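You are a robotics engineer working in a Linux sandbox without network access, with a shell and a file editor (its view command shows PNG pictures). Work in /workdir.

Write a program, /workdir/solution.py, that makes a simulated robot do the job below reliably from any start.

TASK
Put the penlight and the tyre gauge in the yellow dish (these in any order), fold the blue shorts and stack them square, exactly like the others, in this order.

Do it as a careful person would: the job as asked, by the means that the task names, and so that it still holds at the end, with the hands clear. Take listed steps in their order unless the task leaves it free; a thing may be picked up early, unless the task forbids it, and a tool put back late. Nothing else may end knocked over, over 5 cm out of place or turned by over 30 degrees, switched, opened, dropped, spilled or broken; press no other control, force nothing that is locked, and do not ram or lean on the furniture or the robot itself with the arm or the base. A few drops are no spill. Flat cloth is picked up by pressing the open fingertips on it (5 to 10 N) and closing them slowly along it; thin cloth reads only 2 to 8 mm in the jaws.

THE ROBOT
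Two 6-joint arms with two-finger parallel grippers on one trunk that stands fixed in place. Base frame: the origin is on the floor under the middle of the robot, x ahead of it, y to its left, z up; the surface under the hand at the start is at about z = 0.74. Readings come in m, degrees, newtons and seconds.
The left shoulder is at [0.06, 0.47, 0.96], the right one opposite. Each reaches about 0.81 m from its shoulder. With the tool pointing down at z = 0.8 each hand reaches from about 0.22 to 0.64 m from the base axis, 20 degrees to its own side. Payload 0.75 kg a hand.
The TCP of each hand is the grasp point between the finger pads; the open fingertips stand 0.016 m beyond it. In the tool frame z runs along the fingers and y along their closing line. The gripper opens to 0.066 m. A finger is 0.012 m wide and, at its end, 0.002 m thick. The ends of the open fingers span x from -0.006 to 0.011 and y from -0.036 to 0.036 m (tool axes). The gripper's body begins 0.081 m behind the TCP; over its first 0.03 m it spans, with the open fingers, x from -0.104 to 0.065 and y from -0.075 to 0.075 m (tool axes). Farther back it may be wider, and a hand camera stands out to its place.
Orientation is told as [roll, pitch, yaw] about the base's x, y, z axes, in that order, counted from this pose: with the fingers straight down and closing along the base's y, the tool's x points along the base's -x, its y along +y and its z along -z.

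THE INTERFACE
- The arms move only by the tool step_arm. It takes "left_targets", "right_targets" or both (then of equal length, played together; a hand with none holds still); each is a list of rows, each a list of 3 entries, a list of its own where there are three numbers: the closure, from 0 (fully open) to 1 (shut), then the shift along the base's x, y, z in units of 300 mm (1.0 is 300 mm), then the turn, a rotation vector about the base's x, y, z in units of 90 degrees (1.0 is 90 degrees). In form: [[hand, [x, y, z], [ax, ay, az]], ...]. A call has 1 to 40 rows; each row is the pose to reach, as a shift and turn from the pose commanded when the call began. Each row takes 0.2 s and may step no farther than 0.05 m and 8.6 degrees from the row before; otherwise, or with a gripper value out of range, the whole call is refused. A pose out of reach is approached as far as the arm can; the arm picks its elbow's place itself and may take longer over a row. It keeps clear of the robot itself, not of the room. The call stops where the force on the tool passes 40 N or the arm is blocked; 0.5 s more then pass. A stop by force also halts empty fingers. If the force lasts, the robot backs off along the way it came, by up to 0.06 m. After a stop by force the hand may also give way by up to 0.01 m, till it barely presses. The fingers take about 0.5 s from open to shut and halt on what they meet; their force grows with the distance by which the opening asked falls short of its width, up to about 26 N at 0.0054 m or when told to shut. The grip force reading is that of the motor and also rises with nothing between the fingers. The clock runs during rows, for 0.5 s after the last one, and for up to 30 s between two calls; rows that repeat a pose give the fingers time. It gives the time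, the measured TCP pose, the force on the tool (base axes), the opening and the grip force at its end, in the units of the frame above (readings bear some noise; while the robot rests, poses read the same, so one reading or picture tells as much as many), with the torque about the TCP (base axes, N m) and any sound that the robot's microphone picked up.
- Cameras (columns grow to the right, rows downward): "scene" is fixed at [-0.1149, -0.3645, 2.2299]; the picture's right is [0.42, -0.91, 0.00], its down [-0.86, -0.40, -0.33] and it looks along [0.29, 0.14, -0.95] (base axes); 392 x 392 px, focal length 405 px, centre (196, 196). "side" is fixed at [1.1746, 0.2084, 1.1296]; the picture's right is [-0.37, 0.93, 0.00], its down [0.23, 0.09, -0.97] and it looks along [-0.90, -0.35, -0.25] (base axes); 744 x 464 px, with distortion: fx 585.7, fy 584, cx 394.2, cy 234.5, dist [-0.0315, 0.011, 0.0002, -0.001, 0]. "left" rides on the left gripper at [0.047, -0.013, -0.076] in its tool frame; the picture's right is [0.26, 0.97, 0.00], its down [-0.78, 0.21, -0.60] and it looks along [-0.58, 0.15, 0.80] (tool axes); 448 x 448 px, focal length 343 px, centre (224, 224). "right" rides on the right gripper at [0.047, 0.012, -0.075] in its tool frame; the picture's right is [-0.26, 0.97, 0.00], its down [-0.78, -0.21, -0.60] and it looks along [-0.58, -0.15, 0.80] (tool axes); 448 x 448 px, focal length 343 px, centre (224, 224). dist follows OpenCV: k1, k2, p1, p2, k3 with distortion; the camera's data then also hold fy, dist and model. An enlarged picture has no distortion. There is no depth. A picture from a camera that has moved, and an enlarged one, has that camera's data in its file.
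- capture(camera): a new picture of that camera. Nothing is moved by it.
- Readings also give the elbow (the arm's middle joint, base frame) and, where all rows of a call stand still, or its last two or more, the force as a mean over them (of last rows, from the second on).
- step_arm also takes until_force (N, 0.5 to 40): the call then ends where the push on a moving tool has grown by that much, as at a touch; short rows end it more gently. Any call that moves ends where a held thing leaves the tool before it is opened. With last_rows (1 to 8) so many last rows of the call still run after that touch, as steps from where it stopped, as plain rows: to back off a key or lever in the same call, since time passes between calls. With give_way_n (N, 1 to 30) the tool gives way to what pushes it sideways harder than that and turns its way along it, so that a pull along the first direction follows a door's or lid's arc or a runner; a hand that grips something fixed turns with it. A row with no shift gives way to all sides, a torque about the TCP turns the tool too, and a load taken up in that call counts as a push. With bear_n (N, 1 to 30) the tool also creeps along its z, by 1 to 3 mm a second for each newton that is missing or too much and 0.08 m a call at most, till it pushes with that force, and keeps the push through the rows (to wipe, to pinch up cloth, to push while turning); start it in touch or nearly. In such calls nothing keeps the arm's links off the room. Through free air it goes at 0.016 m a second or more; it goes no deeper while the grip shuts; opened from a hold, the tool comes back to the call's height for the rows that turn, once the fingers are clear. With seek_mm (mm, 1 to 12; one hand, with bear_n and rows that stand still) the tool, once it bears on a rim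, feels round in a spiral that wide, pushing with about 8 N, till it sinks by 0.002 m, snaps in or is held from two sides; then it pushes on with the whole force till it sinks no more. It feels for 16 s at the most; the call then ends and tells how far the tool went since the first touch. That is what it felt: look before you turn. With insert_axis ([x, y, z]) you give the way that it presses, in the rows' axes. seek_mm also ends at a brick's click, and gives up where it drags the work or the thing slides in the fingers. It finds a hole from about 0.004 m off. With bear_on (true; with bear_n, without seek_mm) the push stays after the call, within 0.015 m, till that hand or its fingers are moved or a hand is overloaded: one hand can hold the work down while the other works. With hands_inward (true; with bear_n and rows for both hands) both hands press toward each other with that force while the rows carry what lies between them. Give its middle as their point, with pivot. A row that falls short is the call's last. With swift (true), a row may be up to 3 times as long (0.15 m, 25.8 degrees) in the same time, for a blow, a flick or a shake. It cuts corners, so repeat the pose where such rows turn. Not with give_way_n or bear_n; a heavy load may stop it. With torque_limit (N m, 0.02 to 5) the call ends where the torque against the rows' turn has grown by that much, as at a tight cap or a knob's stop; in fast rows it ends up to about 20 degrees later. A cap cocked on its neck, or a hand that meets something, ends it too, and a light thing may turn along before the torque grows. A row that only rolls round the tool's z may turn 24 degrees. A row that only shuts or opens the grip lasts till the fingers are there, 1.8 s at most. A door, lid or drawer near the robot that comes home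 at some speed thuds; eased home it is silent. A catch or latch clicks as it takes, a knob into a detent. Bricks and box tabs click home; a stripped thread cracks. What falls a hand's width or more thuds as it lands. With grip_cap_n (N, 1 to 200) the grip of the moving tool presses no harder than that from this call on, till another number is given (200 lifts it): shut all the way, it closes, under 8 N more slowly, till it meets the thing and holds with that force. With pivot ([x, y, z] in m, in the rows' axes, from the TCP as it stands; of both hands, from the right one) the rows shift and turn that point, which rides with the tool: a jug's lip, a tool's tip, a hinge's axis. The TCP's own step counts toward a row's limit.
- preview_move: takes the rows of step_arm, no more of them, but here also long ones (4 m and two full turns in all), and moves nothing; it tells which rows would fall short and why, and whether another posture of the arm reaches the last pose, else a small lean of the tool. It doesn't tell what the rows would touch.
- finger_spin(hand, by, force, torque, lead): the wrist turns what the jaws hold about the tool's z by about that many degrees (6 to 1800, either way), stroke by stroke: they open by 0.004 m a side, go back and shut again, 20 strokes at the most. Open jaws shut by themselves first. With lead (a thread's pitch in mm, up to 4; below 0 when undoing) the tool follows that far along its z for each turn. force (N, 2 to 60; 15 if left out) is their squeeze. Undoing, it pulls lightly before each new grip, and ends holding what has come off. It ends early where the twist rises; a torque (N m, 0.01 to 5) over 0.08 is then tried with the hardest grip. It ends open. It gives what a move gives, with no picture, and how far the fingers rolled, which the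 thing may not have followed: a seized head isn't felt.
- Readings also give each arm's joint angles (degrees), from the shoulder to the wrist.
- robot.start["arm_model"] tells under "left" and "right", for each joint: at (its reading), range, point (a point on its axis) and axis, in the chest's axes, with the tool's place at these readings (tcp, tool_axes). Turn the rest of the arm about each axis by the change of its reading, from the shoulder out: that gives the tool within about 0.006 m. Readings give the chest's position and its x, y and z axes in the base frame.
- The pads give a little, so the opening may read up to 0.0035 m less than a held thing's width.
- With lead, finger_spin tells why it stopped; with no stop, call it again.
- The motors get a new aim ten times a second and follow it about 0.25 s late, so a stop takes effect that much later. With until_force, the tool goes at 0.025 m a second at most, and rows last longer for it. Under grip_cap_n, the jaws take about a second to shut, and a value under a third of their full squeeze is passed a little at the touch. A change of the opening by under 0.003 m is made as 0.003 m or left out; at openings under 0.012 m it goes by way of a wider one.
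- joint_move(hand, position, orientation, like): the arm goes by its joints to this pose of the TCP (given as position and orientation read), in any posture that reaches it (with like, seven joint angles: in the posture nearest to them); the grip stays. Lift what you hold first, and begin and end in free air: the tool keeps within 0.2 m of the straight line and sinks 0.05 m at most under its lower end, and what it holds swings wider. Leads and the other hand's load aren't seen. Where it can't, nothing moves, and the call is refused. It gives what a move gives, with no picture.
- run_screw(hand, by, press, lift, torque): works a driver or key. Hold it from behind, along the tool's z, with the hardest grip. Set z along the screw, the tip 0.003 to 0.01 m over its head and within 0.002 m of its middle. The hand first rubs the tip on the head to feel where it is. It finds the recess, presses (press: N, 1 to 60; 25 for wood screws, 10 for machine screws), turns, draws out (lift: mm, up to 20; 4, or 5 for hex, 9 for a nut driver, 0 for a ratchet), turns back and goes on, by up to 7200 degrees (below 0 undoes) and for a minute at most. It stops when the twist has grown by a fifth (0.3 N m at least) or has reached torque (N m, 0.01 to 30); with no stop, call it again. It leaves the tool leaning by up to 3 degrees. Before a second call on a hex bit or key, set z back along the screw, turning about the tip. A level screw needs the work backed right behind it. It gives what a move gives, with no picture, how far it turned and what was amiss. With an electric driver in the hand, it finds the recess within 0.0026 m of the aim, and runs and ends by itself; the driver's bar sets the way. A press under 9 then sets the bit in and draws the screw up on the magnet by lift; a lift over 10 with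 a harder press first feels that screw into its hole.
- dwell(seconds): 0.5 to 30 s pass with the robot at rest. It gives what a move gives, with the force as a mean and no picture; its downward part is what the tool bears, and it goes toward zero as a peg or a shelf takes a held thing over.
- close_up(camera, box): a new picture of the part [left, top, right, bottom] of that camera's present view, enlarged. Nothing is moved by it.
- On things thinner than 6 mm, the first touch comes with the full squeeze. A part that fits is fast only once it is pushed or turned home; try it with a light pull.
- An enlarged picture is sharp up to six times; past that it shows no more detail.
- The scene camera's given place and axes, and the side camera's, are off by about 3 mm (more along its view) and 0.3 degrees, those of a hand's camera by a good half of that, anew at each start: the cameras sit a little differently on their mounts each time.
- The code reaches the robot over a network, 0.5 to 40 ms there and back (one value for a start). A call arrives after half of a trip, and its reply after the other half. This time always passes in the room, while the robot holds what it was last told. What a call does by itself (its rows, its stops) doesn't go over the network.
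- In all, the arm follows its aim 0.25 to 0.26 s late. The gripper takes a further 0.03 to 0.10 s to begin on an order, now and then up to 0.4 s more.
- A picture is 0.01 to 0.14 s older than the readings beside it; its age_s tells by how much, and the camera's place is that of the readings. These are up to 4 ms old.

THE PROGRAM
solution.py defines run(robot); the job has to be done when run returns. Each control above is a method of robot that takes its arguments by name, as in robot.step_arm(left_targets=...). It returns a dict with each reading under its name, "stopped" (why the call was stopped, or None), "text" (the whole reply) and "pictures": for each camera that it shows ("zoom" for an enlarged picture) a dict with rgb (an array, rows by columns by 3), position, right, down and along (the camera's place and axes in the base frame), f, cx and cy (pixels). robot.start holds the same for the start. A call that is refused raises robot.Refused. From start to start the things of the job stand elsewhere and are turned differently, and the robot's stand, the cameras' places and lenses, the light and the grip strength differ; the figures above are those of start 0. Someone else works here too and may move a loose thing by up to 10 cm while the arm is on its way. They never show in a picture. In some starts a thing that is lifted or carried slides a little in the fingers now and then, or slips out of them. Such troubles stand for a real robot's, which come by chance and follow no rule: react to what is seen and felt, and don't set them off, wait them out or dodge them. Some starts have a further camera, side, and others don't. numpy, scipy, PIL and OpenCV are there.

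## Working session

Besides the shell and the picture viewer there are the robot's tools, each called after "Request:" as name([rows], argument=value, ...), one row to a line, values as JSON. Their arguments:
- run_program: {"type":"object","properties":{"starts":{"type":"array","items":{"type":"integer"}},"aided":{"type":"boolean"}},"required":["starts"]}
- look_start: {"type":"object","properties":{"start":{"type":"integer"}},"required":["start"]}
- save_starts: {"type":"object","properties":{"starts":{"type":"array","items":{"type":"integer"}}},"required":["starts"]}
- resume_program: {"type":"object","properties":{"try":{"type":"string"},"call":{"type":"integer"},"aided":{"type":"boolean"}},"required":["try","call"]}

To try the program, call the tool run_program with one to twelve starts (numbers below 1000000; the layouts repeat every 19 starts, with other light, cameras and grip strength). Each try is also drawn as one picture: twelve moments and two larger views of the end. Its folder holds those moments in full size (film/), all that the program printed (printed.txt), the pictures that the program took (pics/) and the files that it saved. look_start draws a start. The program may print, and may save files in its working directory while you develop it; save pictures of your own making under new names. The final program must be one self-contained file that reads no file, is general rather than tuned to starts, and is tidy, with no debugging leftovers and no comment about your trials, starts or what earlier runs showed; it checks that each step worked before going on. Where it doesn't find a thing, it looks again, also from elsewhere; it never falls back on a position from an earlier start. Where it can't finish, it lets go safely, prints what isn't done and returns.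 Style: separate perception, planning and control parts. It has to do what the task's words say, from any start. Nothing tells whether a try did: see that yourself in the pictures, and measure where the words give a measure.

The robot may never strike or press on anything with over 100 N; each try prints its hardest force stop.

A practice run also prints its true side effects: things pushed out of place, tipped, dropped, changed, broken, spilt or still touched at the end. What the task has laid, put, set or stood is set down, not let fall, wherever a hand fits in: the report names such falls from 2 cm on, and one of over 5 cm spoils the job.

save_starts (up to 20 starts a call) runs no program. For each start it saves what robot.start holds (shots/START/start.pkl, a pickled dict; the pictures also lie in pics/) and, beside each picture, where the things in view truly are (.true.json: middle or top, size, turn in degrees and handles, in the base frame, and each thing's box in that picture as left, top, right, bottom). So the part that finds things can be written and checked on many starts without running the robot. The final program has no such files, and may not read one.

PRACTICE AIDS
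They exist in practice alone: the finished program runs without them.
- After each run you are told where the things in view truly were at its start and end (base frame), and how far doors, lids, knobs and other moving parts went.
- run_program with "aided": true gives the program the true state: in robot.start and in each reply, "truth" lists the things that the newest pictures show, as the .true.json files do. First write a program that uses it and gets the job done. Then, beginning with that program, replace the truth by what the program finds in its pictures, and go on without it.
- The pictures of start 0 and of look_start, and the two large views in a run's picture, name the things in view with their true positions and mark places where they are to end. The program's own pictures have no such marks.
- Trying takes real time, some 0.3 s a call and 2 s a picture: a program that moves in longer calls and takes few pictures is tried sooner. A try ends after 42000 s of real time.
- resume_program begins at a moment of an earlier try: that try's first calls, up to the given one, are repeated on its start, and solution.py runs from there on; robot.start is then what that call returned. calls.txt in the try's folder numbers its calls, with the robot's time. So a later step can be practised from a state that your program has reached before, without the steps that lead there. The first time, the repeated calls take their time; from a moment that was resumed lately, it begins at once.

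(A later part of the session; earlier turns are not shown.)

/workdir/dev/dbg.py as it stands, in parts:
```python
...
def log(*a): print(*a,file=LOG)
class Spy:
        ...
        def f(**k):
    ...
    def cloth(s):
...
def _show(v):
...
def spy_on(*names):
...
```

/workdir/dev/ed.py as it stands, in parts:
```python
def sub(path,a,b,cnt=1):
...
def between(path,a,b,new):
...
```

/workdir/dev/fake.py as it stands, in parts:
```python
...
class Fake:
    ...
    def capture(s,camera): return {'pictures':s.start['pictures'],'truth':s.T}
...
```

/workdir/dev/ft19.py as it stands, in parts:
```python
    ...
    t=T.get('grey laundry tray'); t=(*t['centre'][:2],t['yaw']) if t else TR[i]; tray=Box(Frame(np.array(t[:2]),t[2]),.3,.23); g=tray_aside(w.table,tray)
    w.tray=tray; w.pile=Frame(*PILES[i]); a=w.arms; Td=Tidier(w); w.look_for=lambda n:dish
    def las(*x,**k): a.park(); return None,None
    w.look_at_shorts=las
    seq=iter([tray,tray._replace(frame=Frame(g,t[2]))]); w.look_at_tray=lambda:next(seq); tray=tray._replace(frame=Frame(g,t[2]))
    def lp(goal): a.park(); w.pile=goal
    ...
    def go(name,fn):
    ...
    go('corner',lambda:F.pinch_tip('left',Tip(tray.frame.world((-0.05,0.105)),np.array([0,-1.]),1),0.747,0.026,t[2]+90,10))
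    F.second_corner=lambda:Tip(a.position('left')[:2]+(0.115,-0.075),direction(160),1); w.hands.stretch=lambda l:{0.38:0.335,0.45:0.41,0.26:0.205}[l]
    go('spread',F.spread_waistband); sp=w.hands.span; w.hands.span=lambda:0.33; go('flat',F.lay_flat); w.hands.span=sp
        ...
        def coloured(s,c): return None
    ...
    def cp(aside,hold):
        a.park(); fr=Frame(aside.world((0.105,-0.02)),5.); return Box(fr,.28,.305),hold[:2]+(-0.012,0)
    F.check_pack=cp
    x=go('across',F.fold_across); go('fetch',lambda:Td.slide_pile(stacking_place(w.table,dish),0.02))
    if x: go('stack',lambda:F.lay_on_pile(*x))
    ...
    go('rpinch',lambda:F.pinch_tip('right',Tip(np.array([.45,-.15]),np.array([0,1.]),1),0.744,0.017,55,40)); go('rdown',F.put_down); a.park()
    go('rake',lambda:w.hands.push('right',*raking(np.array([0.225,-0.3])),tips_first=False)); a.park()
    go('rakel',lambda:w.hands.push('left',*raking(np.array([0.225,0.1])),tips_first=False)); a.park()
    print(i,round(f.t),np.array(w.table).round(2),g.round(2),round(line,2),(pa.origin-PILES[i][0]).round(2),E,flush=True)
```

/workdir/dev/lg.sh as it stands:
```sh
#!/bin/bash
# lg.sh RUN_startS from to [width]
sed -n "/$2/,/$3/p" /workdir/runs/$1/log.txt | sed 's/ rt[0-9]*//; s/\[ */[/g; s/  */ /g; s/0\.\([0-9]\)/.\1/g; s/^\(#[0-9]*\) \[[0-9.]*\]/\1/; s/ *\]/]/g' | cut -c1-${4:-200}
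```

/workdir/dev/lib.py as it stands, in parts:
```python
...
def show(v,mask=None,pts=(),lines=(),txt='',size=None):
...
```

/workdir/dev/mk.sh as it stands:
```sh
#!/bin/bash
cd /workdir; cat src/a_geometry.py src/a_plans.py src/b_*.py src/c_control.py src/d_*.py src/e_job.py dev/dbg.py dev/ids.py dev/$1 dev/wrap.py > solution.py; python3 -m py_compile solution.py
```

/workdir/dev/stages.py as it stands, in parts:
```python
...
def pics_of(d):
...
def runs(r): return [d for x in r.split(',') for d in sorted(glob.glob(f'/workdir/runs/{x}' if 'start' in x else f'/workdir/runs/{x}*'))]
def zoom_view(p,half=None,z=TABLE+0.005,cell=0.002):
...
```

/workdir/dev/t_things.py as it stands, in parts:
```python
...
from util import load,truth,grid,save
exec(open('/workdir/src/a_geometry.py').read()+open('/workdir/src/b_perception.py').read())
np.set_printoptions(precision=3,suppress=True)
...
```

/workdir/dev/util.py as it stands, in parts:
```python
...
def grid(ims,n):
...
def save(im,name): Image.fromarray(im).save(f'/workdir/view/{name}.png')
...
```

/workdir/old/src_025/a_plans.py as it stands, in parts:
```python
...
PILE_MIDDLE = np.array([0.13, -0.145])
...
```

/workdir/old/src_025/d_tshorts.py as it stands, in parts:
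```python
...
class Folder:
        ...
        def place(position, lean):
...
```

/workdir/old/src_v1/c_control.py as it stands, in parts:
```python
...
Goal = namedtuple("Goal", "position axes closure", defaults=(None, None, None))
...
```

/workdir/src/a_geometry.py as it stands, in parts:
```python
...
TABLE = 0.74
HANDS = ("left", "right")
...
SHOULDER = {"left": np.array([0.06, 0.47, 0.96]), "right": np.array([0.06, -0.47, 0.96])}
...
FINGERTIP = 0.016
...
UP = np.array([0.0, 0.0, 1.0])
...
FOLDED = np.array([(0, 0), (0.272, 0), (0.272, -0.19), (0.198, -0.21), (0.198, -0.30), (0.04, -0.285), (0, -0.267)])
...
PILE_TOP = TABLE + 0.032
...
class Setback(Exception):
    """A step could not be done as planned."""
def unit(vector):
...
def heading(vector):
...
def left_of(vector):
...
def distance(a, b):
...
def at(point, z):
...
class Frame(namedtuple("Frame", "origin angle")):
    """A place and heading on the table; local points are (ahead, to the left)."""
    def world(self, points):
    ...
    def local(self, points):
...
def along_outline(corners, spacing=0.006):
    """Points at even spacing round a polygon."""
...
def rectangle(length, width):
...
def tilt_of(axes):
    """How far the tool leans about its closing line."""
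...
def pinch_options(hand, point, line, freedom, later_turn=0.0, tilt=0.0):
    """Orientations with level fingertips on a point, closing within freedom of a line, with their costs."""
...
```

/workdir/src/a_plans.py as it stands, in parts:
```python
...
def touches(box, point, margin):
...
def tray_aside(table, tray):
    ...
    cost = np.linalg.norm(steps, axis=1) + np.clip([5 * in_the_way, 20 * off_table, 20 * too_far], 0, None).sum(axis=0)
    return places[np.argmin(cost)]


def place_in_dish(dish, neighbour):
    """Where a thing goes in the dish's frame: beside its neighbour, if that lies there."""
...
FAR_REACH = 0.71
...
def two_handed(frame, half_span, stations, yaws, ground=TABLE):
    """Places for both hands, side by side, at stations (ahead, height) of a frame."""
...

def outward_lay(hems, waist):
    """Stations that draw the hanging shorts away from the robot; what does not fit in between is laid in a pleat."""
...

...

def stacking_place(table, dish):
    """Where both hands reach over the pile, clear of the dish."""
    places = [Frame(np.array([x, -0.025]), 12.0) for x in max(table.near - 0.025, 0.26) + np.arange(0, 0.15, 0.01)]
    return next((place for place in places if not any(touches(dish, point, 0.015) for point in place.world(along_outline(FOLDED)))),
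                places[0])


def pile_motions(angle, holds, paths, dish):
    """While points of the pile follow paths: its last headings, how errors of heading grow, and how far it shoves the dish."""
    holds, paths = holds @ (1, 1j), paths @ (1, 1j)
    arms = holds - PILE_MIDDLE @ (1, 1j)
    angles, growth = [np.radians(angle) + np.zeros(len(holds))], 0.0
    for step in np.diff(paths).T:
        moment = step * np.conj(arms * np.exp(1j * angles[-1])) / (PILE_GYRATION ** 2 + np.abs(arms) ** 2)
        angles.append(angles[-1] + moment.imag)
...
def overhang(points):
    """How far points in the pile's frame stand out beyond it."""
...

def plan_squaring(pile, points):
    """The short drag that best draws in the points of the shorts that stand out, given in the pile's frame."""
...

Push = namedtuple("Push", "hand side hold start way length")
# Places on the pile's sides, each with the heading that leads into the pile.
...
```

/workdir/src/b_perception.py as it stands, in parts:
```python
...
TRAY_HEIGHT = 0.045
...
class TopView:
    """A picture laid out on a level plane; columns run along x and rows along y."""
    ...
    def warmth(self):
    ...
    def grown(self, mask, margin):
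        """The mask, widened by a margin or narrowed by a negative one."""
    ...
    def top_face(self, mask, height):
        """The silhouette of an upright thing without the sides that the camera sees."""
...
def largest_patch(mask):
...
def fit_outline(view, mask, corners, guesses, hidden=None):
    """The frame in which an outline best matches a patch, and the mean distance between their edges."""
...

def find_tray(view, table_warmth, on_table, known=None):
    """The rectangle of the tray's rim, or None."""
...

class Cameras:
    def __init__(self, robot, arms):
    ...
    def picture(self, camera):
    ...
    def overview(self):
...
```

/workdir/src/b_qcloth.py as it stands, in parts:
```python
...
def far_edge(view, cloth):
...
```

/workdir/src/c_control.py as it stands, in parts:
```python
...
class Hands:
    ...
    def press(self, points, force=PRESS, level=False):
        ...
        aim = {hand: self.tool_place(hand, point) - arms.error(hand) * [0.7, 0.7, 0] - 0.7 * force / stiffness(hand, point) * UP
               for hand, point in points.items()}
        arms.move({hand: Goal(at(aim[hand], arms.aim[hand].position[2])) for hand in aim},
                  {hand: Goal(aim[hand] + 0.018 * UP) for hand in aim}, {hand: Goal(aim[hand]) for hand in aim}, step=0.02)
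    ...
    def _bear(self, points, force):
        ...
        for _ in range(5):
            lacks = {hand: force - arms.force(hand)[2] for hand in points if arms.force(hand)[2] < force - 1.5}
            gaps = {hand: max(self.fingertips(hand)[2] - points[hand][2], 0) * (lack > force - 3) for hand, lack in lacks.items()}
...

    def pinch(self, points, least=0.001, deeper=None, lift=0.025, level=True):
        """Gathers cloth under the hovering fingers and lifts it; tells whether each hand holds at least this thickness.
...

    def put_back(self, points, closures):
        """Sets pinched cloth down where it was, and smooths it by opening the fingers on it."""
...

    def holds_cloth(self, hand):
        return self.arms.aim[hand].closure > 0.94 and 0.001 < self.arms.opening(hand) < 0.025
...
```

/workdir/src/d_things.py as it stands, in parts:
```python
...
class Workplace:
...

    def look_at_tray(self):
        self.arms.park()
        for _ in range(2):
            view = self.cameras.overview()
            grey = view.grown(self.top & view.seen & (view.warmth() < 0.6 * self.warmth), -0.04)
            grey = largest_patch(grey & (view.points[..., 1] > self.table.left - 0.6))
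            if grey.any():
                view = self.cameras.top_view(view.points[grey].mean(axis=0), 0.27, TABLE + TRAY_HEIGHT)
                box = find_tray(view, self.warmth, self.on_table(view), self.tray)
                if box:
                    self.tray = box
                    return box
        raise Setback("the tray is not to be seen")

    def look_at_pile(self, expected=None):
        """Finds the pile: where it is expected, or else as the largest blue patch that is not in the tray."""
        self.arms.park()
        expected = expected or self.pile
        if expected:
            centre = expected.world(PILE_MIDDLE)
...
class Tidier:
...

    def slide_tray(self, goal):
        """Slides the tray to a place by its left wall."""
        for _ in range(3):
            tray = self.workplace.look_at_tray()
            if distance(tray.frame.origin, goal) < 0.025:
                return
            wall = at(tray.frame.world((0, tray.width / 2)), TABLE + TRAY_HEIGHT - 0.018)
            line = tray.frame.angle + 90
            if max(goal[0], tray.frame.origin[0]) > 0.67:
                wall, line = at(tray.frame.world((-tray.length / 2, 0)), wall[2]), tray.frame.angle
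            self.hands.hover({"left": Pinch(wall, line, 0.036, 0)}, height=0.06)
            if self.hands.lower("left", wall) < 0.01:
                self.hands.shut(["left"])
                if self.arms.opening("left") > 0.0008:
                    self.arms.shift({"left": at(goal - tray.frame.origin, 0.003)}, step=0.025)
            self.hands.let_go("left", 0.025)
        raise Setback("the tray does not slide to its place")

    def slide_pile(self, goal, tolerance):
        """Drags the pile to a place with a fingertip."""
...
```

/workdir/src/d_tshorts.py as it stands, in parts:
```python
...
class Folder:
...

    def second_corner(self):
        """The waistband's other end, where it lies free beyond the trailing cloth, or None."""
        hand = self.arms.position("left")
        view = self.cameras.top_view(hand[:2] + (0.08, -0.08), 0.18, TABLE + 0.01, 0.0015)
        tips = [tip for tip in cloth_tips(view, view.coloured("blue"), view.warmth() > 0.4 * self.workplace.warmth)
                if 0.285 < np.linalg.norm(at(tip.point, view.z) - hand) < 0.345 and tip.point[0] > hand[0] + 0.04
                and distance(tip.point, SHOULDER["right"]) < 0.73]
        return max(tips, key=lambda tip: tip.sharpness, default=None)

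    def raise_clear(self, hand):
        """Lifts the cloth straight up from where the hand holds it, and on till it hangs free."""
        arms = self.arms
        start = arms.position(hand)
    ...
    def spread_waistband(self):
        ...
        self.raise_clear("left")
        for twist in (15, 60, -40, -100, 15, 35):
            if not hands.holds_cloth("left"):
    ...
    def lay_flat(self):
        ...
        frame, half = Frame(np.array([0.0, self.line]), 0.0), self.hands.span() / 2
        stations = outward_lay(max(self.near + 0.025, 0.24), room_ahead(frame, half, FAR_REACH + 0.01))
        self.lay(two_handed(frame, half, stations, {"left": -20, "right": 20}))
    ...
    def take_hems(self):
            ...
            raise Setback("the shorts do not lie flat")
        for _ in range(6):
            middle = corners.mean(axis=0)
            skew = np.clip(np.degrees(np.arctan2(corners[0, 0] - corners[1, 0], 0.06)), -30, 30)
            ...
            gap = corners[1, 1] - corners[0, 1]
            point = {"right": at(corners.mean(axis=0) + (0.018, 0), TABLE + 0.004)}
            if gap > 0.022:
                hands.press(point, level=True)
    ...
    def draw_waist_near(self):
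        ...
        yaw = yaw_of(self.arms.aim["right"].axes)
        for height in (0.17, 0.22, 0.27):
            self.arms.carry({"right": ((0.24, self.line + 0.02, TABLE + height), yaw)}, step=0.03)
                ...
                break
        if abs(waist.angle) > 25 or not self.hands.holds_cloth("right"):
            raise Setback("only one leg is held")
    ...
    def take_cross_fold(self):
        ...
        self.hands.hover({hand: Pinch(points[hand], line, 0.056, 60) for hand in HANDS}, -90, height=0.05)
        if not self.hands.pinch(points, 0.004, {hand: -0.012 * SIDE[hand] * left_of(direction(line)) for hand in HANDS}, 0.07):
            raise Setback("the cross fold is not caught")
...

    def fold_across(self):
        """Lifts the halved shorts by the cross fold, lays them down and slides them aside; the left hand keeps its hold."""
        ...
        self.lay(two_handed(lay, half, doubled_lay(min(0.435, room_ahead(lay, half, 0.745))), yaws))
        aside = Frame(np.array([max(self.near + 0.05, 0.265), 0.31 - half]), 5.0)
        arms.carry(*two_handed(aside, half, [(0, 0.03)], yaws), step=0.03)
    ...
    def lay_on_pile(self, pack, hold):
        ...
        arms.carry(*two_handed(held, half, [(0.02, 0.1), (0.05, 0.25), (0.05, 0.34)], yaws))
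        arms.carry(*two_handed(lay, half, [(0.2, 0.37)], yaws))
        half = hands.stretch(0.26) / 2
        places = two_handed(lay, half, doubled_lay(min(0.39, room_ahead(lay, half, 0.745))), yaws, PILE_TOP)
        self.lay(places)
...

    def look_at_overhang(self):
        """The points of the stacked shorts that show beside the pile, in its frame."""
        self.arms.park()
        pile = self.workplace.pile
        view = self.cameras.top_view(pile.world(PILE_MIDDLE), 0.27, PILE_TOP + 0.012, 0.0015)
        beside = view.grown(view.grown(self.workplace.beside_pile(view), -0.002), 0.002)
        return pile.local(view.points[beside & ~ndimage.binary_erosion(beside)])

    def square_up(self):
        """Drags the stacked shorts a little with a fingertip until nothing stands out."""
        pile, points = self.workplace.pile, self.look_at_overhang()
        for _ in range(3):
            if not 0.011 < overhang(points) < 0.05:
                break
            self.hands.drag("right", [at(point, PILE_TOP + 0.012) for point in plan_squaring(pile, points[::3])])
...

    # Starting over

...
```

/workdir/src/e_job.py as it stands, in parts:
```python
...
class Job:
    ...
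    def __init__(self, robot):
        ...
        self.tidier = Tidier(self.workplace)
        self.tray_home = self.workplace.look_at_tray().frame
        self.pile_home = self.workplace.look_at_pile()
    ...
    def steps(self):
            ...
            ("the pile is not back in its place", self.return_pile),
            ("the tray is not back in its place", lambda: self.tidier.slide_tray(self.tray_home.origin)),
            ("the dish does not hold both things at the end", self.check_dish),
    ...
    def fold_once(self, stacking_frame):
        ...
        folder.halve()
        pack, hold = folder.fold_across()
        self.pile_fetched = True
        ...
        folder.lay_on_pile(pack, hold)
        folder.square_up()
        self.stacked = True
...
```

Request:
resume_program(try="028_start96", call=8)

```text
start 96: the program ran to its end; ended at 26 s after 1 calls; force stops 0; side effects: none; picture: runs/029_start96/film.png
truly, at the start (base frame, m): penlight middle [0.301, 0.319, 0.751], turned 115.0 degrees; yellow dish inside top [0.27, -0.32, 0.744], turned -90.0 degrees; tyre gauge middle [0.29, 0.574, 0.749], turned 156.0 degrees; blue shorts middle [0.513, 0.505, 0.777], its own corners (two of the hem, then the upper outer ends) [[0.5, 0.46, 0.745], [0.63, 0.462, 0.745], [0.635, 0.566, 0.75], [0.488, 0.6, 0.746]], the middle of its top edge [0.59, 0.521, 0.745], 18% lying open; grey laundry tray middle [0.534, 0.51, 0.762], turned -3.0 degrees; yellow dish middle [0.27, -0.32, 0.752], turned -90.0 degrees; folded blue shorts middle [0.534, -0.274, 0.764], turned -92.0 degrees
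truly, at the end (base frame, m): penlight middle [0.301, 0.319, 0.751], turned 115.0 degrees; yellow dish inside top [0.27, -0.32, 0.744], turned -90.0 degrees; tyre gauge middle [0.29, 0.574, 0.749], turned 156.0 degrees; blue shorts middle [0.513, 0.505, 0.777], its own corners (two of the hem, then the upper outer ends) [[0.5, 0.46, 0.745], [0.63, 0.462, 0.745], [0.635, 0.566, 0.75], [0.488, 0.6, 0.746]], the middle of its top edge [0.59, 0.521, 0.745], 18% lying open
T 04:09:15 04:09:28
```

Request:
resume_program(try="028_start97", call=8)

```text
start 97: the program ran to its end; ended at 27 s after 1 calls; force stops 0; side effects: none; picture: runs/030_start97/film.png
truly, at the start (base frame, m): penlight middle [0.461, 0.478, 0.751], turned 80.0 degrees; yellow dish inside top [0.42, -0.37, 0.744], turned -90.0 degrees; tyre gauge middle [0.399, 0.481, 0.749], turned -108.0 degrees; blue shorts middle [0.644, 0.415, 0.777], its own corners (two of the hem, then the upper outer ends) [[0.632, 0.37, 0.745], [0.762, 0.375, 0.745], [0.764, 0.48, 0.75], [0.617, 0.51, 0.746]], the middle of its top edge [0.72, 0.434, 0.745], 18% lying open
truly, at the end (base frame, m): penlight middle [0.461, 0.478, 0.751], turned 80.0 degrees; yellow dish inside top [0.42, -0.37, 0.744], turned -90.0 degrees; tyre gauge middle [0.399, 0.481, 0.749], turned -108.0 degrees; blue shorts middle [0.644, 0.415, 0.777], its own corners (two of the hem, then the upper outer ends) [[0.632, 0.37, 0.745], [0.762, 0.375, 0.745], [0.764, 0.48, 0.75], [0.617, 0.51, 0.746]], the middle of its top edge [0.72, 0.434, 0.745], 18% lying open
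T 04:10:03 04:10:16
```

```bash
cd /workdir && cat > /tmp/a.py <<'EOF'
exec(open('/workdir/dev/stages.py').read().split("if __name__")[0])
import ast
NEAR={0:.235,1:.185,2:.335,3:.185,4:.285,5:.185,6:.185,7:.285,8:.335,9:.185,10:.285,11:.185,12:.235,13:.335,14:.235,15:.285,16:.235,17:.235,18:.185}
for d in runs('025,028'):
    s=int(d.split('start')[1]); L=open(d+'/log.txt').read(); P=pics_of(d); Z=[q for q in P if q['stage']=='hung' and q['cam']=='zoom']
    if not Z: continue
    q=Z[0]; m=re.search(r'cloth (\[\[.*\]\]) neck (\[.*?\])',q['line']); C=np.array(ast.literal_eval(m[1])); N=ast.literal_eval(m[2])
    H=re.findall(r'= inner_hem_corners (\[\[.*\]\]|None)',L.split('STAGE line')[0].split('SETBACK')[0]); H=[np.array(ast.literal_eval(h)) if h!='None' else None for h in H]
    FE=re.findall(r'= far_edge F\(\[(.*?)\] (\S+)\)',L.split('SETBACK')[0])
    print(s,NEAR[s%19],'AB',C[:2,0],'neck',N[0],'hems',*[f'{h[0,0]:.3f}/{h[1,0]:.3f} g{1000*(h[1,1]-h[0,1]):.0f}' if h is not None else None for h in H[:5]],'| far',*[f"{f[0].split()[0]}@{f[1]}" for f in FE])
for s in (95,97,102): print(s,[x for x in re.findall(r'find_tray (.*)',open(f'/workdir/runs/028_start{s}/log.txt').read())])
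P=pics_of('/workdir/runs/028_start111'); q=[q for q in P if q['n']==150][0]; v=zoom_view(pic(q['file']),0.18,TABLE+0.01,0.0015)
for t in cloth_tips(v,v.coloured('blue'),v.warmth()>0.05): print(t,np.linalg.norm(at(t.point,v.z)-(.35,.157,1.026)),distance(t.point,SHOULDER['right']))
print(q['line'])
EOF
python3 /tmp/a.py | sed 's/0\.\([0-9]\)/.\1/g; s/Box(F(//g'
```

```text
76 .235 AB [.281 .257] neck .689 hems .252/.256 g40 .252/.256 g40 .242/.246 g46 .243/.248 g9 | far .664@.0 .643@.0 .615@.0 .579@.0
77 .185 AB [.227 .246] neck .673 hems .240/.246 g26 .240/.246 g26 .241/.248 g26 .240/.246 g8 | far .631@.0 .623@.0 .597@.0
78 .335 AB [.356 .416] neck .671 hems .344/.336 g54 .344/.336 g54 .347/.334 g54 .342/.356 g32 .340/.333 g27 | far
80 .285 AB [.288 .332] neck .689 hems .284/.280 g60 .284/.280 g60 .284/.289 g64 .290/.350 g41 .280/.318 g45 | far .64@.0 .622@.0 .599@.0 .565@.0
81 .185 AB [.251 .273] neck .703 hems .256/.264 g28 .256/.264 g28 .254/.264 g26 .254/.264 g12 | far .659@.0 .636@.0 .611@.0 .565@.0
83 .285 AB [.268 .33 ] neck .675 hems .322/.298 g46 .320/.298 g46 .326/.304 g44 .314/.304 g8 | far .644@.0 .623@.0 .595@.0 .563@.0
84 .335 AB [.322 .392] neck .709 hems .330/.330 g44 .330/.330 g44 .342/.340 g42 .337/.334 g24 .335/.334 g20 | far .654@.0 .65@.0 .631@.0
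88 .235 AB [.227 .327] neck .678 hems .270/.266 g56 .272/.266 g56 .267/.257 g56 .258/.258 g30 .258/.261 g16 | far .666@.0 .646@.0 .623@.0 .532@14.0
89 .335 AB [.337 .406] neck .705 hems .348/.354 g26 .348/.354 g26 .350/.363 g32 .347/.359 g3 | far .643@.0 .627@.0 .586@.0
91 .285 AB [.299 .316] neck .682 hems .304/.302 g62 .304/.302 g62 .319/.309 g65 .315/.303 g47 .313/.305 g32 | far .672@.0 .675@.0 .67@.0 .635@.0
94 .185 AB [.259 .251] neck .702 hems .250/.258 g68 .250/.258 g68 .250/.268 g71 .253/.259 g26 .250/.259 g6 | far .644@.0 .627@.0 .602@.0 .572@.0
100 .185 AB [.253 .273] neck .719 hems .268/.264 g30 .267/.259 g33 .265/.258 g5 | far .655@-1.1 .623@-.6 .578@15.9
102 .285 AB [.286 .318] neck .67 hems .294/.280 g52 .288/.282 g54 .279/.286 g27 .274/.282 g11 .272/.278 g14 | far .614@-3.4 .586@-3.4 .548@-2.9
104 .185 AB [.236 .245] neck .695 hems .270/.256 g62 .278/.262 g55 .261/.262 g30 .238/.265 g46 .236/.262 g30 | far
105 .285 AB [.277 .337] neck .663 hems .288/.282 g46 .294/.290 g50 .285/.281 g3 | far .629@-1.7 .599@-2.3 .56@-4.6
108 .335 AB [.307 .415] neck .599 hems .316/.316 g38 .296/.306 g40 .304/.306 g10 .293/.289 g38 None | far
113 .185 AB [.253 .25 ] neck .683 hems .250/.250 g50 .259/.313 g40 .254/.286 g46 .260/.247 g7 | far .634@-5.7 .604@-6.3 .562@-7.4
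96 .185 AB [.219 .255] neck .645 hems .226/.236 g32 .232/.237 g32 .232/.234 g3 | far .625@-1.7 .605@-1.1
97 .335 AB [.337 .37 ] neck .701 hems .380/.362 g52 .382/.360 g52 .373/.360 g6 | far .615@-6.8 .576@-8.5
99 .285 AB [.299 .31 ] neck .68 hems .298/.294 g46 .306/.304 g49 .300/.299 g3 | far .616@-8.5 .585@-7.4 .548@-8.5
95 ['[.544 .107] -1.6) .283x.221)', '[.544 .107] -1.6) .283x.221)', '[.544 .107] -1.6) .283x.221)', '[.676 .318] -6.6) .283x.221)', '[.676 .318] -6.7) .283x.221)', '[.677 .325] -7.6) .283x.221)', '[.42  .134] -8.1) .283x.221)', '[.665 .081] -9.8) .283x.221)']
97 ['[.67  .423] -1.8) .301x.227)', '[.67  .423] -1.9) .301x.227)', '[.67  .423] -1.8) .301x.227)', '[.692 .559] 5.0) .301x.227)', '[.692 .559] 4.9) .301x.227)', '[.692 .575] 3.6) .301x.227)', '[.671 .453] 13.2) .301x.227)', '[.663 .449] 21.9) .301x.227)']
102 ['[.625 .298] -11.9) .300x.224)', '[.624 .298] -11.8) .300x.224)', '[.624 .298] -11.9) .300x.224)', '[.781 .422] -16.3) .300x.224)', '[.781 .422] -16.3) .300x.224)', '[.782 .43 ] -16.6) .300x.224)', '[.648 .255] 72.9) .300x.224)', '[.648 .255] 72.9) .300x.224)']
Tip(point=array([.528, .044]), inward=array([-.955,  .296]), sharpness=np.float32(.6271451)) .34721380442437677 .6945060356211408
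Tip(point=array([.483, .131]), inward=array([-.49 , -.872]), sharpness=np.float32(.5429017)) .30730722940715105 .7343139252235675
Tip(point=array([.439, .233]), inward=array([-.316, -.949]), sharpness=np.float32(.5335413)) .299688277785278 .7982920965243547
Tip(point=array([.385, .242]), inward=array([ .228, -.974]), sharpness=np.float32(.5678627)) .29078425930440355 .7822906703972344
#150 close_up scene cloth [[.373, .001, .742], [.305, -.241, .742], [.518, .044, .78], [.377, .17, .998]] neck [.448, .161, .814] open .34 top 1.022
```

```bash
cd /workdir && cat > /tmp/a.py <<'EOF'
exec(open('/workdir/dev/stages.py').read().split("if __name__")[0])
ims=[]
for s,sel in ((95,(0,3,5,6,7)),(97,(0,3,5,6,7)),(102,(0,3,5,6,7))):
    P=[q for q in pics_of(f'/workdir/runs/028_start{s}') if 'find_tray' in q['next']]
    for k in sel:
        q=P[k]; m=re.search(r'F\(\[(.*?)\] (\S+)\) (\S+)x([\d.]+)',q['next']); F=Frame(np.array([float(x) for x in m[1].split()]),float(m[2]))
        v=TopView(pic(q['file']),F.origin,0.3,TABLE+TRAY_HEIGHT); ims.append(show(v,lines=[F.world(rectangle(float(m[3]),float(m[4])))],txt=f"{s} #{q['n']}",size=250))
save(grid(ims,5),'a')
EOF
python3 /tmp/a.py; dev/lg.sh 028_start97 'STAGE push' 'STAGE end' | grep -E "shut<|slide_tray<" | grep -E "^#[0-9]+ (shut|slide)" | cut -c1-100;  dev/lg.sh 028_start95 'STAGE push' 'STAGE end' | grep -E "^#[0-9]+ (shut|slide)" | cut -c1-100
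```

```text
#324 shut<slide_tray | l [.541 .564 .782] e[-1 -4 6] F[2 1 6] o.0026 g27 y93 t2
#325 slide_tray<<lambda> | l [.519 .421 .78] e[-1 5 1] F[5 2 6] o.0026 g27 y95 t3
#336 shut<slide_tray | l [.523 .417 .781] e[-1 -3 6] F[0 0 5] o.0029 g28 y-77 t1
#337 slide_tray<<lambda> | l [.519 .39 .781] e[-4 1 3] F[-5 2 2] o.0026 g27 y-76 t1
#347 shut<slide_tray | l [.523 .393 .781] e[-1 -2 6] F[1 0 4] o.0029 g27 y-68 t1
#348 slide_tray<<lambda> | l [.526 .372 .781] e[-5 3 3] F[-4 2 0] o.0026 g27 y-67 t1
#239 shut<slide_tray | l [.535 .343 .777] e[-3 3 -1] F[3 0 3] o.0027 g29 y-97 t2
#240 slide_tray<<lambda> | l [.401 .132 .781] e[-4 9 0] F[-4 4 0] o.0027 g29 y-97 t1
#251 shut<slide_tray | l [.435 .244 .781] e[-1 2 4] F[1 -2 7] o.0027 g29 y-7 t1
#252 slide_tray<<lambda> | l [.555 .217 .781] e[-5 2 1] F[-6 3 2] o.0027 g29 y-8 t0
#263 shut<slide_tray | l [.673 .192 .777] e[-3 3 -3] F[2 -2 4] o.0027 g29 y-10 t36
#264 slide_tray<<lambda> | l [.555 .221 .776] e[0 6 -6] F[5 -2 2] o.0027 g29 y-9 t36
```

View /workdir/view/a.png

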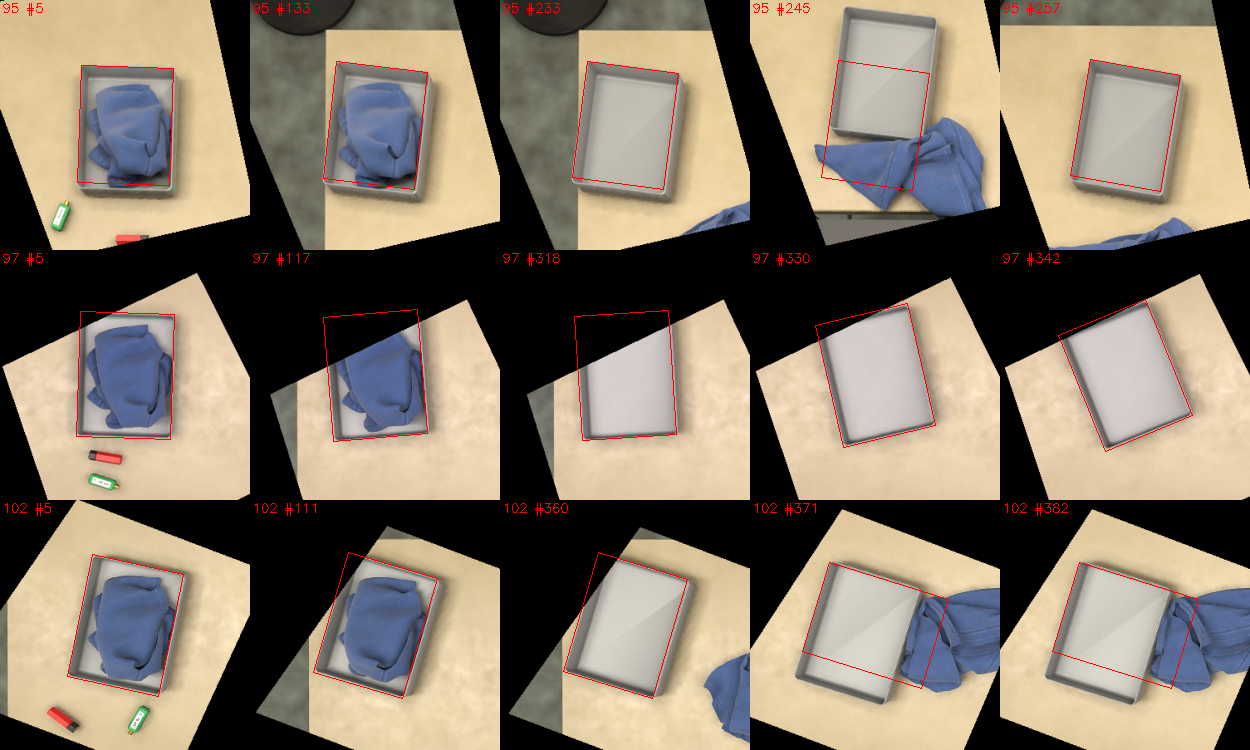

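```bash
cd /workdir && cp -r src old/src_028 && cat > /tmp/e.py <<'EOF'
exec(open('/workdir/dev/ed.py').read())
# tray
between('b_perception.py','def find_tray(','class Cameras','''def find_tray(view, table_warmth, on_table, expected=None):
    """The rectangle of the tray's rim, or None."""
    grey = view.seen & on_table & (view.warmth() < 0.6 * table_warmth)
    core = largest_patch(view.grown(ndimage.binary_fill_holes(view.grown(grey, 0.004)), -0.03))
    if not core.any():
        return None
    rim = view.top_face(view.grown(core, 0.026) | ~on_table, TRAY_HEIGHT) & view.grown(core, 0.03)
    box = view.box(rim)
    if expected:
        hidden = view.grown(~on_table, 0.01) | view.grown(view.coloured("blue"), 0.004)
        guesses = [expected.frame, Frame(box.frame.origin, expected.frame.angle)]
        box = expected._replace(frame=fit_outline(view, rim, rectangle(expected.length, expected.width), guesses, hidden)[0])
    return box if 0.15 < box.width < box.length < 0.4 else None


''')
between('d_things.py','    def look_at_tray(self):','    def look_at_pile','''    def look_at_tray(self):
        """Finds the tray: where it is expected, or else as the largest grey patch on the left."""
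        self.arms.park()
        for search in (self.tray is None, True):
            if search:
                view = self.cameras.overview()
                grey = view.grown(self.top & view.seen & (view.warmth() < 0.6 * self.warmth), -0.04)
                grey = largest_patch(grey & (view.points[..., 1] > self.table.left - 0.6))
                if not grey.any():
                    continue
            centre = view.points[grey].mean(axis=0) if search else self.tray.frame.origin
            view = self.cameras.top_view(centre, 0.27, TABLE + TRAY_HEIGHT)
            box = find_tray(view, self.warmth, self.on_table(view), self.tray)
            if box:
                self.tray = box
                return box
        raise Setback("the tray is not to be seen")

''')
between('d_things.py','    def slide_tray(self','    def slide_pile','''    def slide_tray(self, goal):
        """Slides the tray to a place by one of its walls."""
        arms, hands = self.arms, self.hands
        for attempt in range(5):
            tray = self.workplace.look_at_tray()
            if distance(tray.frame.origin, goal.origin) < 0.02 + 0.005 * attempt and abs(tray.frame.angle - goal.angle) < 18:
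                return
            hold, line = tray_hold(tray, goal)
            wall = at(tray.frame.world(hold), TABLE + TRAY_HEIGHT - 0.018)
            hands.hover({"left": Pinch(wall, tray.frame.angle + line, 0.036 + 0.007 * attempt, 0)}, height=0.06)
            if hands.lower("left", wall) < 0.01:
                hands.shut(["left"])
                if arms.opening("left") > 0.0008:
                    hands.slide("left", at(goal.world(hold) - wall[:2], 0.003), goal.angle - tray.frame.angle)
                    self.workplace.tray = tray._replace(frame=goal)
            hands.let_go("left", 0.025)
        raise Setback("the tray does not slide to its place")

''')
sub('c_control.py','''    def holds_cloth(self''','''    def slide(self, hand, offset, turn):
        """Moves what is gripped over the table, leaning along the fingers' faces as the reach demands."""
        arms = self.arms
        point, line = self.fingertips(hand) + offset, heading(arms.aim[hand].axes[:, 1]) + turn
        axes, cost = pinch_options(hand, point, line, 0, tilt=tilt_of(arms.aim[hand].axes))
        cost = cost + 1000 * (axes[:, :, 1] @ arms.aim[hand].axes[:, 1] < 0)
        axes = arms.orient({hand: point}, {hand: (axes, cost)})[hand]
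        arms.move({hand: Goal(point - FINGERTIP * axes[:, 2] - arms.error(hand), axes)}, step=0.025)

    def holds_cloth(self''')
sub('a_plans.py','''    return places[np.argmin(cost)]


def place_in_dish''','''    return Frame(places[np.argmin(cost)], tray.frame.angle)


def tray_hold(tray, goal):
    """The place on a wall, and the heading across it, by which the tray slides to a goal with the least turning."""
    holds = [((-tray.length / 2, y), 0.0) for y in np.arange(-0.07, 0.071, 0.02)]
    holds += [((x, tray.width / 2), 90.0) for x in np.arange(-0.1, 0.101, 0.02)]
    across = left_of(unit(tray.frame.local(goal.origin)))

    def cost(hold):
        reach = max(distance(frame.world(hold[0]), SHOULDER["left"]) for frame in (tray.frame, goal))
        return abs(across @ hold[0]) + 0.2 * max(reach - 0.58, 0) + 5 * max(reach - 0.66, 0)

    return min(holds, key=cost)


def place_in_dish''')
sub('e_job.py','self.tray_home.origin','self.tray_home')
# second corner
sub('d_tshorts.py','for twist in (15, 60, -40, -100, 15, 35):','for twist in (15, 60, -40, 110, -15, -100, 150, 35, -70, -145, 85):')
between('d_tshorts.py','    def second_corner','    def raise_clear','''    def second_corner(self):
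        """The waistband's other end, where it lies free beyond the trailing cloth, or None."""
        for lowered in (False, True):
            hand = self.arms.position("left")
            view = self.cameras.top_view(hand[:2] + (0.08, -0.08), 0.2, TABLE + 0.01, 0.0015)
            tips = cloth_tips(view, view.coloured("blue"), view.warmth() > 0.4 * self.workplace.warmth)
            tip, length = likeliest_waist_end(tips, hand, 0.27 if lowered else 0.285)
            if lowered or length < 0.335:
                return tip
            self.arms.shift({"left": -0.03 * UP})

''')
sub('a_plans.py','''def outward_lay(''','''def likeliest_waist_end(tips, hold, shortest):
    """Of the corners on the table, the sharpest one about a waistband's length from a hold, and that length."""
    lengths = [np.linalg.norm(at(tip.point, TABLE + 0.01) - hold) for tip in tips]
    choices = [(tip, length) for tip, length in zip(tips, lengths) if shortest < length < 0.365
               and tip.point[0] > hold[0] + 0.04 and distance(tip.point, SHOULDER["right"]) < 0.72]
    return max(choices, key=lambda choice: choice[0].sharpness, default=(None, 0.0))


def outward_lay(''')
# hems
sub('d_tshorts.py','outward_lay(max(self.near + 0.025, 0.24),','outward_lay(max(self.near + 0.065, 0.245),')
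sub('d_tshorts.py','''        for _ in range(6):
            middle''','''        for attempt in range(7):
            middle''')
sub('d_tshorts.py','''            point = {"right": at(corners.mean(axis=0) + (0.018, 0), TABLE + 0.004)}
            if gap > 0.022:''','''            x, y = corners.mean(axis=0)
            point = {"right": at((max(x + 0.018, self.near + 0.02), y), TABLE + 0.004)}
            if gap > (0.022 if attempt < 2 or attempt % 2 else 0.045):''')
sub('c_control.py','''for hand in points if arms.force(hand)[2] < force - 1.5}''','''for hand, point in points.items()
                     if arms.force(hand)[2] < force - 1.5 and self.fingertips(hand)[2] > point[2] - 0.018}''')
between('d_tshorts.py','        for height in (0.17, 0.22, 0.27):','        if abs(waist.angle) > 25','''        for height in (0.18, 0.23, 0.27, 0.3, 0.32):
            self.arms.carry({"right": ((0.24, self.line + 0.02, TABLE + height), yaw)}, step=0.03)
            waist = far_edge(*self.workplace.look_at_shorts((0.5, self.line), 0.3, TABLE + 0.005))
            if distance(waist.origin, SHOULDER["left"]) < FAR_REACH - 0.005 - 0.001 * max(waist.angle, 0):
                break
''')
# stacking
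between('a_plans.py','def stacking_place','def pile_motions','''def stacking_place(table, dish):
    """Where both hands reach over the pile, clear of the dish."""
    best, outline = np.array([max(table.near - 0.015, 0.26), -0.025, 12.0]), along_outline(FOLDED, 0.015)
    changes = sorted(np.ndindex(16, 5, 3), key=lambda change: np.dot(change, (1, 0.8, 1)))
    places = [Frame(np.array([x, y]), angle) for x, y, angle in best + np.array(changes) * (0.01, 0.01, 4)]
    return next((place for place in places if not any(touches(dish, point, 0.015) for point in place.world(outline))), places[0])


def waiting_place(table, stacking, half_span):
    """Where the hands set the folded shorts down while the pile is fetched."""
    return Frame(np.array([max(table.near + 0.05, 0.265), stacking.origin[1] + 0.335 - half_span]), stacking.angle - 7)


''')
sub('d_tshorts.py','def fold_across(self):','def fold_across(self, stacking):')
sub('d_tshorts.py','Frame(np.array([max(self.near + 0.05, 0.265), 0.31 - half]), 5.0)','waiting_place(self.workplace.table, stacking, half)')
sub('e_job.py','folder.fold_across()','folder.fold_across(stacking_frame)')
sub('e_job.py','folder.square_up()','folder.check_stack()')
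sub('d_tshorts.py','''        arms.carry(*two_handed(lay, half, [(0.2, 0.37)], yaws))''','''        arms.carry(*two_handed(lay, half, [(0.15, 0.37)], yaws))''')
sub('d_tshorts.py','''yaws, PILE_TOP)''','''yaws, PILE_TOP + 0.006)''')
between('d_tshorts.py','    def look_at_overhang','    # Starting over','''    def look_at_overhang(self):
        """The points of the stacked shorts that show beside the pile, in its frame."""
        self.arms.park()
        pile = self.workplace.pile
        view = self.cameras.top_view(pile.world(PILE_MIDDLE), 0.27, PILE_TOP + 0.012, 0.0015)
        stack = largest_patch(view.grown(view.coloured("blue"), -0.004))
        beside = view.grown(view.grown(self.workplace.beside_pile(view), -0.002), 0.002) & view.grown(stack, 0.005)
        return pile.local(view.points[beside & ~ndimage.binary_erosion(beside)])

    def check_stack(self):
        if overhang(self.look_at_overhang()) > 0.03:
            raise Setback("the shorts do not lie square on the pile")

''')
between('a_plans.py','def plan_squaring','Push = namedtuple','')
# tug
between('c_control.py','    def pinch(self','    def put_back','''    def pinch(self, points, least=0.001, deeper=None, lift=0.025, level=True, tug=False):
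        """Gathers cloth under the hovering fingers and lifts it; tells whether each hand holds at least this thickness.

        With a step for each hand that leads deeper into the cloth, a thin hold is put back and tried again there.
        """
        arms, points, thin = self.arms, dict(points), list(points)
        closures = {hand: arms.aim[hand].closure for hand in points}
        for again in range(4 if deeper else 1):
            if again:
                self.put_back({hand: points[hand] for hand in thin}, closures)
                points.update({hand: points[hand] + at(deeper[hand], 0) / again for hand in thin})
            self.press({hand: points[hand] for hand in thin}, self.PRESS + 2 * again, level and not again)
            self.shut(thin)
            arms.move({hand: Goal(arms.position(hand) + lift * UP) for hand in thin}, step=0.02)
            if tug and all(arms.opening(hand) > least for hand in points):
                self.tug()
            thin = [hand for hand in points if not least < arms.opening(hand) < 0.025]
            if not thin:
                break
        return not thin

    def tug(self):
        """Pulls the hands apart for a moment, which draws out layers that are barely caught."""
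        before = {hand: Goal(self.arms.aim[hand].position) for hand in HANDS}
        self.stretch(self.span() + 0.04, 10.0)
        self.arms.move(before)
        self.tighten(HANDS)

''')
sub('d_tshorts.py','for hand in HANDS}, 0.07):','for hand in HANDS}, 0.06, tug=True):')
EOF
python3 /tmp/e.py && cat > dev/e19.py <<'EOF'
spy_on('tip_near','inner_hem_corners','far_edge','measure_strip','cross_fold','measure_pack','plan_drag','plan_push','likeliest_waist_end','stacking_place')
def mark(cls,name,before=None,after=None):
    f=getattr(cls,name)
    def w(s,*a,**k):
        if before: log('STAGE',before)
        v=f(s,*a,**k)
        if after: log('STAGE',after)
        return v
    setattr(cls,name,w)
mark(Job,'fold_and_stack','room'); mark(Folder,'take_corner','corner'); mark(Folder,'spread_waistband',None,'hung'); mark(Folder,'take_waist_middle',None,'line')
mark(Folder,'halve',None,'halved'); mark(Folder,'check_pack','packed'); mark(Folder,'lay_on_pile','fetched','stacked'); mark(Job,'return_pile','push','pushed')
mark(Folder,'take_off_pile','off'); mark(Folder,'put_down','down'); mark(Job,'check_dish','end')
_att=Job.attempt
def attempt(s,step):
    v=_att(s,step)
    if v: log('SETBACK',v)
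    return v
Job.attempt=attempt
_lo=Folder.look_at_overhang
def lo(s):
    p=_lo(s); log('   = overhang',round(float(overhang(p)),3),len(p),*((p.min(0),p.max(0)) if len(p) else ()))
    if 'side' in s.arms.robot.start['pictures']: s.cameras.picture('side')
    return p
Folder.look_at_overhang=lo
_lp=Workplace.look_at_pile
def lp(s,*a):
    v=_lp(s,*a); log('   = pile',_show(v)); return v
Workplace.look_at_pile=lp
main=run
EOF
cat > dev/x21.py <<'EOF'
# pinch experiments on the strip, and pictures during the lay on the pile
Job.FOLDING_TRIES=1
def stop(s): raise Setback('(no restart)')
Folder.take_off_pile=stop; Folder.put_down=stop
VAR={'base':(.056,11,''),'wide':(.066,11,''),'hard':(.056,20,''),'soft':(.056,6,''),'slow':(.056,11,'slow'),'twice':(.042,11,'twice'),'narrow':(.044,11,''),'fast':(.056,11,'fast')}
def lens(r):
    r.capture(camera='scene'); A,B,C,D,N=r.cloth(); return np.array([distance(A,D),distance(B,C)]),(A[2]+D[2]-B[2]-C[2])
_pinch=Hands.pinch
def xp(s,points,*a,**k):
    if k.get('tug') and not getattr(s,'done',0):
        s.done=1; arms=s.arms; r=arms.robot; names=list(VAR); np.random.default_rng(int(1e4*points['right'][0])).shuffle(names); log('STAGE exp')
        for j,n in enumerate(names[:6]):
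            w,F,mode=VAR[n]; P={h:p+(0,(0.03,-0.02,0.015,-0.035,0.04,-0.01)[j],0) for h,p in points.items()}
            arms.move({h:Goal(s.tool_place(h,P[h])+0.05*UP,None,closure_for(w)) for h in P}); L0,top=lens(r)
            s.press(P,F,j==0); F0=[round(arms.force(h)[2]) for h in HANDS]
            if mode=='slow': arms.set_closure(HANDS,*np.linspace(closure_for(w),0.8,9)[1:],grip_cap_n=28)
            if mode=='fast': arms.set_closure(HANDS,SHUT,grip_cap_n=200)
            else: s.shut(HANDS)
            if mode=='twice':
                arms.move({h:Goal(arms.position(h)+0.03*UP) for h in P}); arms.set_closure(HANDS,closure_for(w)); s.press(P,F); s.shut(HANDS)
            O=lambda:[f'{1000*arms.opening(h):.1f}/{arms.grip_force(h):.0f}' for h in HANDS]; o0=O(); L1,_=lens(r)
            arms.move({h:Goal(arms.position(h)+0.05*UP) for h in P},step=0.02); o1=O(); s.tug(); o2=O()
            log('RES',j,n,F0,'L0',L0,'top',round(top,3),'gather',np.round(1000*(L0-L1)).astype(int),*[f'{h[0]}: '+' '.join(o[i] for o in(o0,o1,o2)) for i,h in enumerate(HANDS)])
            s.put_back(P,{h:closure_for(0.066) for h in P})
        raise Again()
    return _pinch(s,points,*a,**k)
Hands.pinch=xp
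class Again(Exception): pass
_tcf=Folder.take_cross_fold
def tcf(s):
    try: _tcf(s)
    except Again: log('STAGE halved2'); _tcf(s)
Folder.take_cross_fold=tcf
_lay=Folder.lay
def lay(s,places):
    if len(places)==7 and places[-1]['left'][0][2]>PILE_TOP+0.02:
        s.arms.carry(places[0],hold=4); s.cameras.picture('scene'); s.arms.carry(*places[1:5],step=0.035)
        s.cameras.top_view(s.workplace.pile.world(PILE_MIDDLE),0.27); s.arms.carry(*places[5:],step=0.035)
    else: _lay(s,places)
Folder.lay=lay
EOF
cat dev/e19.py dev/x21.py > dev/e21.py; dev/mk.sh e19.py
python3 - <<'EOF'
s=open('/workdir/dev/ft19.py').read()
s=s.replace("tray._replace(frame=Frame(g,t[2]))","tray._replace(frame=g)").replace("x=go('across',F.fold_across)","x=go('across',lambda:F.fold_across(stacking_place(w.table,dish)))").replace("g.round(2)","g.origin.round(2),stacking_place(w.table,dish)")
s=s.replace("{0.38:0.335,0.45:0.41,0.26:0.205}[l]","{0.38:0.335,0.45:0.41,0.26:0.205}.get(l)").replace("w.hands.stretch=lambda l:","w.hands.stretch=lambda l,p=0:").replace("(0.105,-0.02)),5.)","(0.105,-0.02)),aside.angle)")
s=s.replace("    go('rake',","    seq=iter([tray,home]); go('tray',lambda:Td.slide_tray(home.frame)); a.park()\n    go('rake',").replace("w.tray=tray;","w.tray=home=tray;")
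open('/workdir/dev/ft19.py','w').write(s)
EOF
python3 dev/ft19.py 2>&1 | sed 's/Frame(origin=array//; s/angle=np.float64//' | cut -c1-300; grep -B1 -E "BAD" /tmp/fk/log.txt | grep -v '^--' | cut -c1-150 | head -40
```

```text
0 314 [ 0.24  0.47 -0.93  0.26] [0.69 0.35] ([ 0.26 , -0.025]), (12.0)) -0.03 [0. 0.] []
1 318 [ 0.19  0.82 -0.6   0.26] [0.53 0.55] ([ 0.26 , -0.015]), (20.0)) 0.05 [ 0.   -0.17] []
2 306 [ 0.33  0.77 -0.56  0.36] [0.66 0.55] ([ 0.318, -0.005]), (12.0)) 0.03 [ 0.   -0.03] []
3 316 [ 0.18  0.6  -0.82  0.26] [0.74 0.44] ([ 0.26 , -0.025]), (12.0)) -0.03 [0. 0.] []
4 320 [ 0.28  0.71 -0.72  0.31] [0.6  0.56] ([ 0.27 , -0.025]), (12.0)) -0.02 [ 0.   -0.06] []
5 316 [ 0.18  0.72 -0.68  0.26] [0.49 0.55] ([ 0.26 , -0.025]), (12.0)) -0.02 [ 0.04 -0.12] []
6 317 [ 0.19  0.59 -0.82  0.26] [0.74 0.41] ([ 0.26 , -0.025]), (12.0)) -0.03 [0. 0.] []
7 315 [ 0.28  0.62 -0.82  0.31] [0.78 0.41] ([ 0.266, -0.025]), (12.0)) -0.03 [0. 0.] []
8 320 [ 0.34  0.76 -0.66  0.36] [0.64 0.55] ([ 0.322, -0.005]), (12.0)) 0.03 [ 0.   -0.09] []
9 319 [ 0.18  0.7  -0.72  0.26] [0.56 0.55] ([ 0.26 , -0.025]), (12.0)) -0.02 [ 0.  -0.2] []
10 316 [ 0.26  0.61 -0.83  0.29] [0.78 0.42] ([ 0.26 , -0.025]), (12.0)) -0.03 [0. 0.] []
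11 315 [ 0.18  0.55 -0.86  0.26] [0.73 0.4 ] ([ 0.26 , -0.025]), (12.0)) -0.03 [0. 0.] []
12 328 [ 0.23  0.66 -0.77  0.26] [0.77 0.44] ([ 0.26 , -0.025]), (12.0)) -0.03 [ 0.   -0.09] []
13 322 [ 0.33  0.76 -0.66  0.35] [0.64 0.55] ([ 0.314, -0.005]), (12.0)) 0.03 [ 0.   -0.18] []
14 316 [ 0.23  0.56 -0.86  0.26] [0.69 0.39] ([ 0.26 , -0.025]), (12.0)) -0.03 [0. 0.] []
15 319 [ 0.28  0.72 -0.71  0.31] [0.61 0.55] ([ 0.27 , -0.025]), (12.0)) -0.02 [ 0.   -0.05] []
16 314 [ 0.25  0.66 -0.77  0.27] [0.75 0.46] ([ 0.26 , -0.025]), (12.0)) -0.03 [0. 0.] []
17 329 [ 0.23  0.56 -0.81  0.26] [0.74 0.42] ([ 0.26 , -0.025]), (12.0)) -0.03 [ 0.   -0.04] []
18 317 [ 0.18  0.5  -0.92  0.26] [0.69 0.36] ([ 0.26 , -0.025]), (12.0)) -0.03 [0. 0.] []
#94 [198.6 rt10] withdraw<release | r [ 0.492 -0.101  0.984] e[0 0 0] F[ 0 10 12] o0.045 g25 y40 t0
    >> BAD {'right': -4}
#100 [213.6 rt32] withdraw<release | r [ 0.496 -0.101  0.984] e[0 0 0] F[ 0 10 12] o0.045 g25 y40 t0
    >> BAD {'right': -5}
#100 [215.4 rt49] withdraw<release | r [ 0.488 -0.101  0.984] e[0 0 0] F[ 0 10 12] o0.045 g25 y41 t0
    >> BAD {'right': -2}
```

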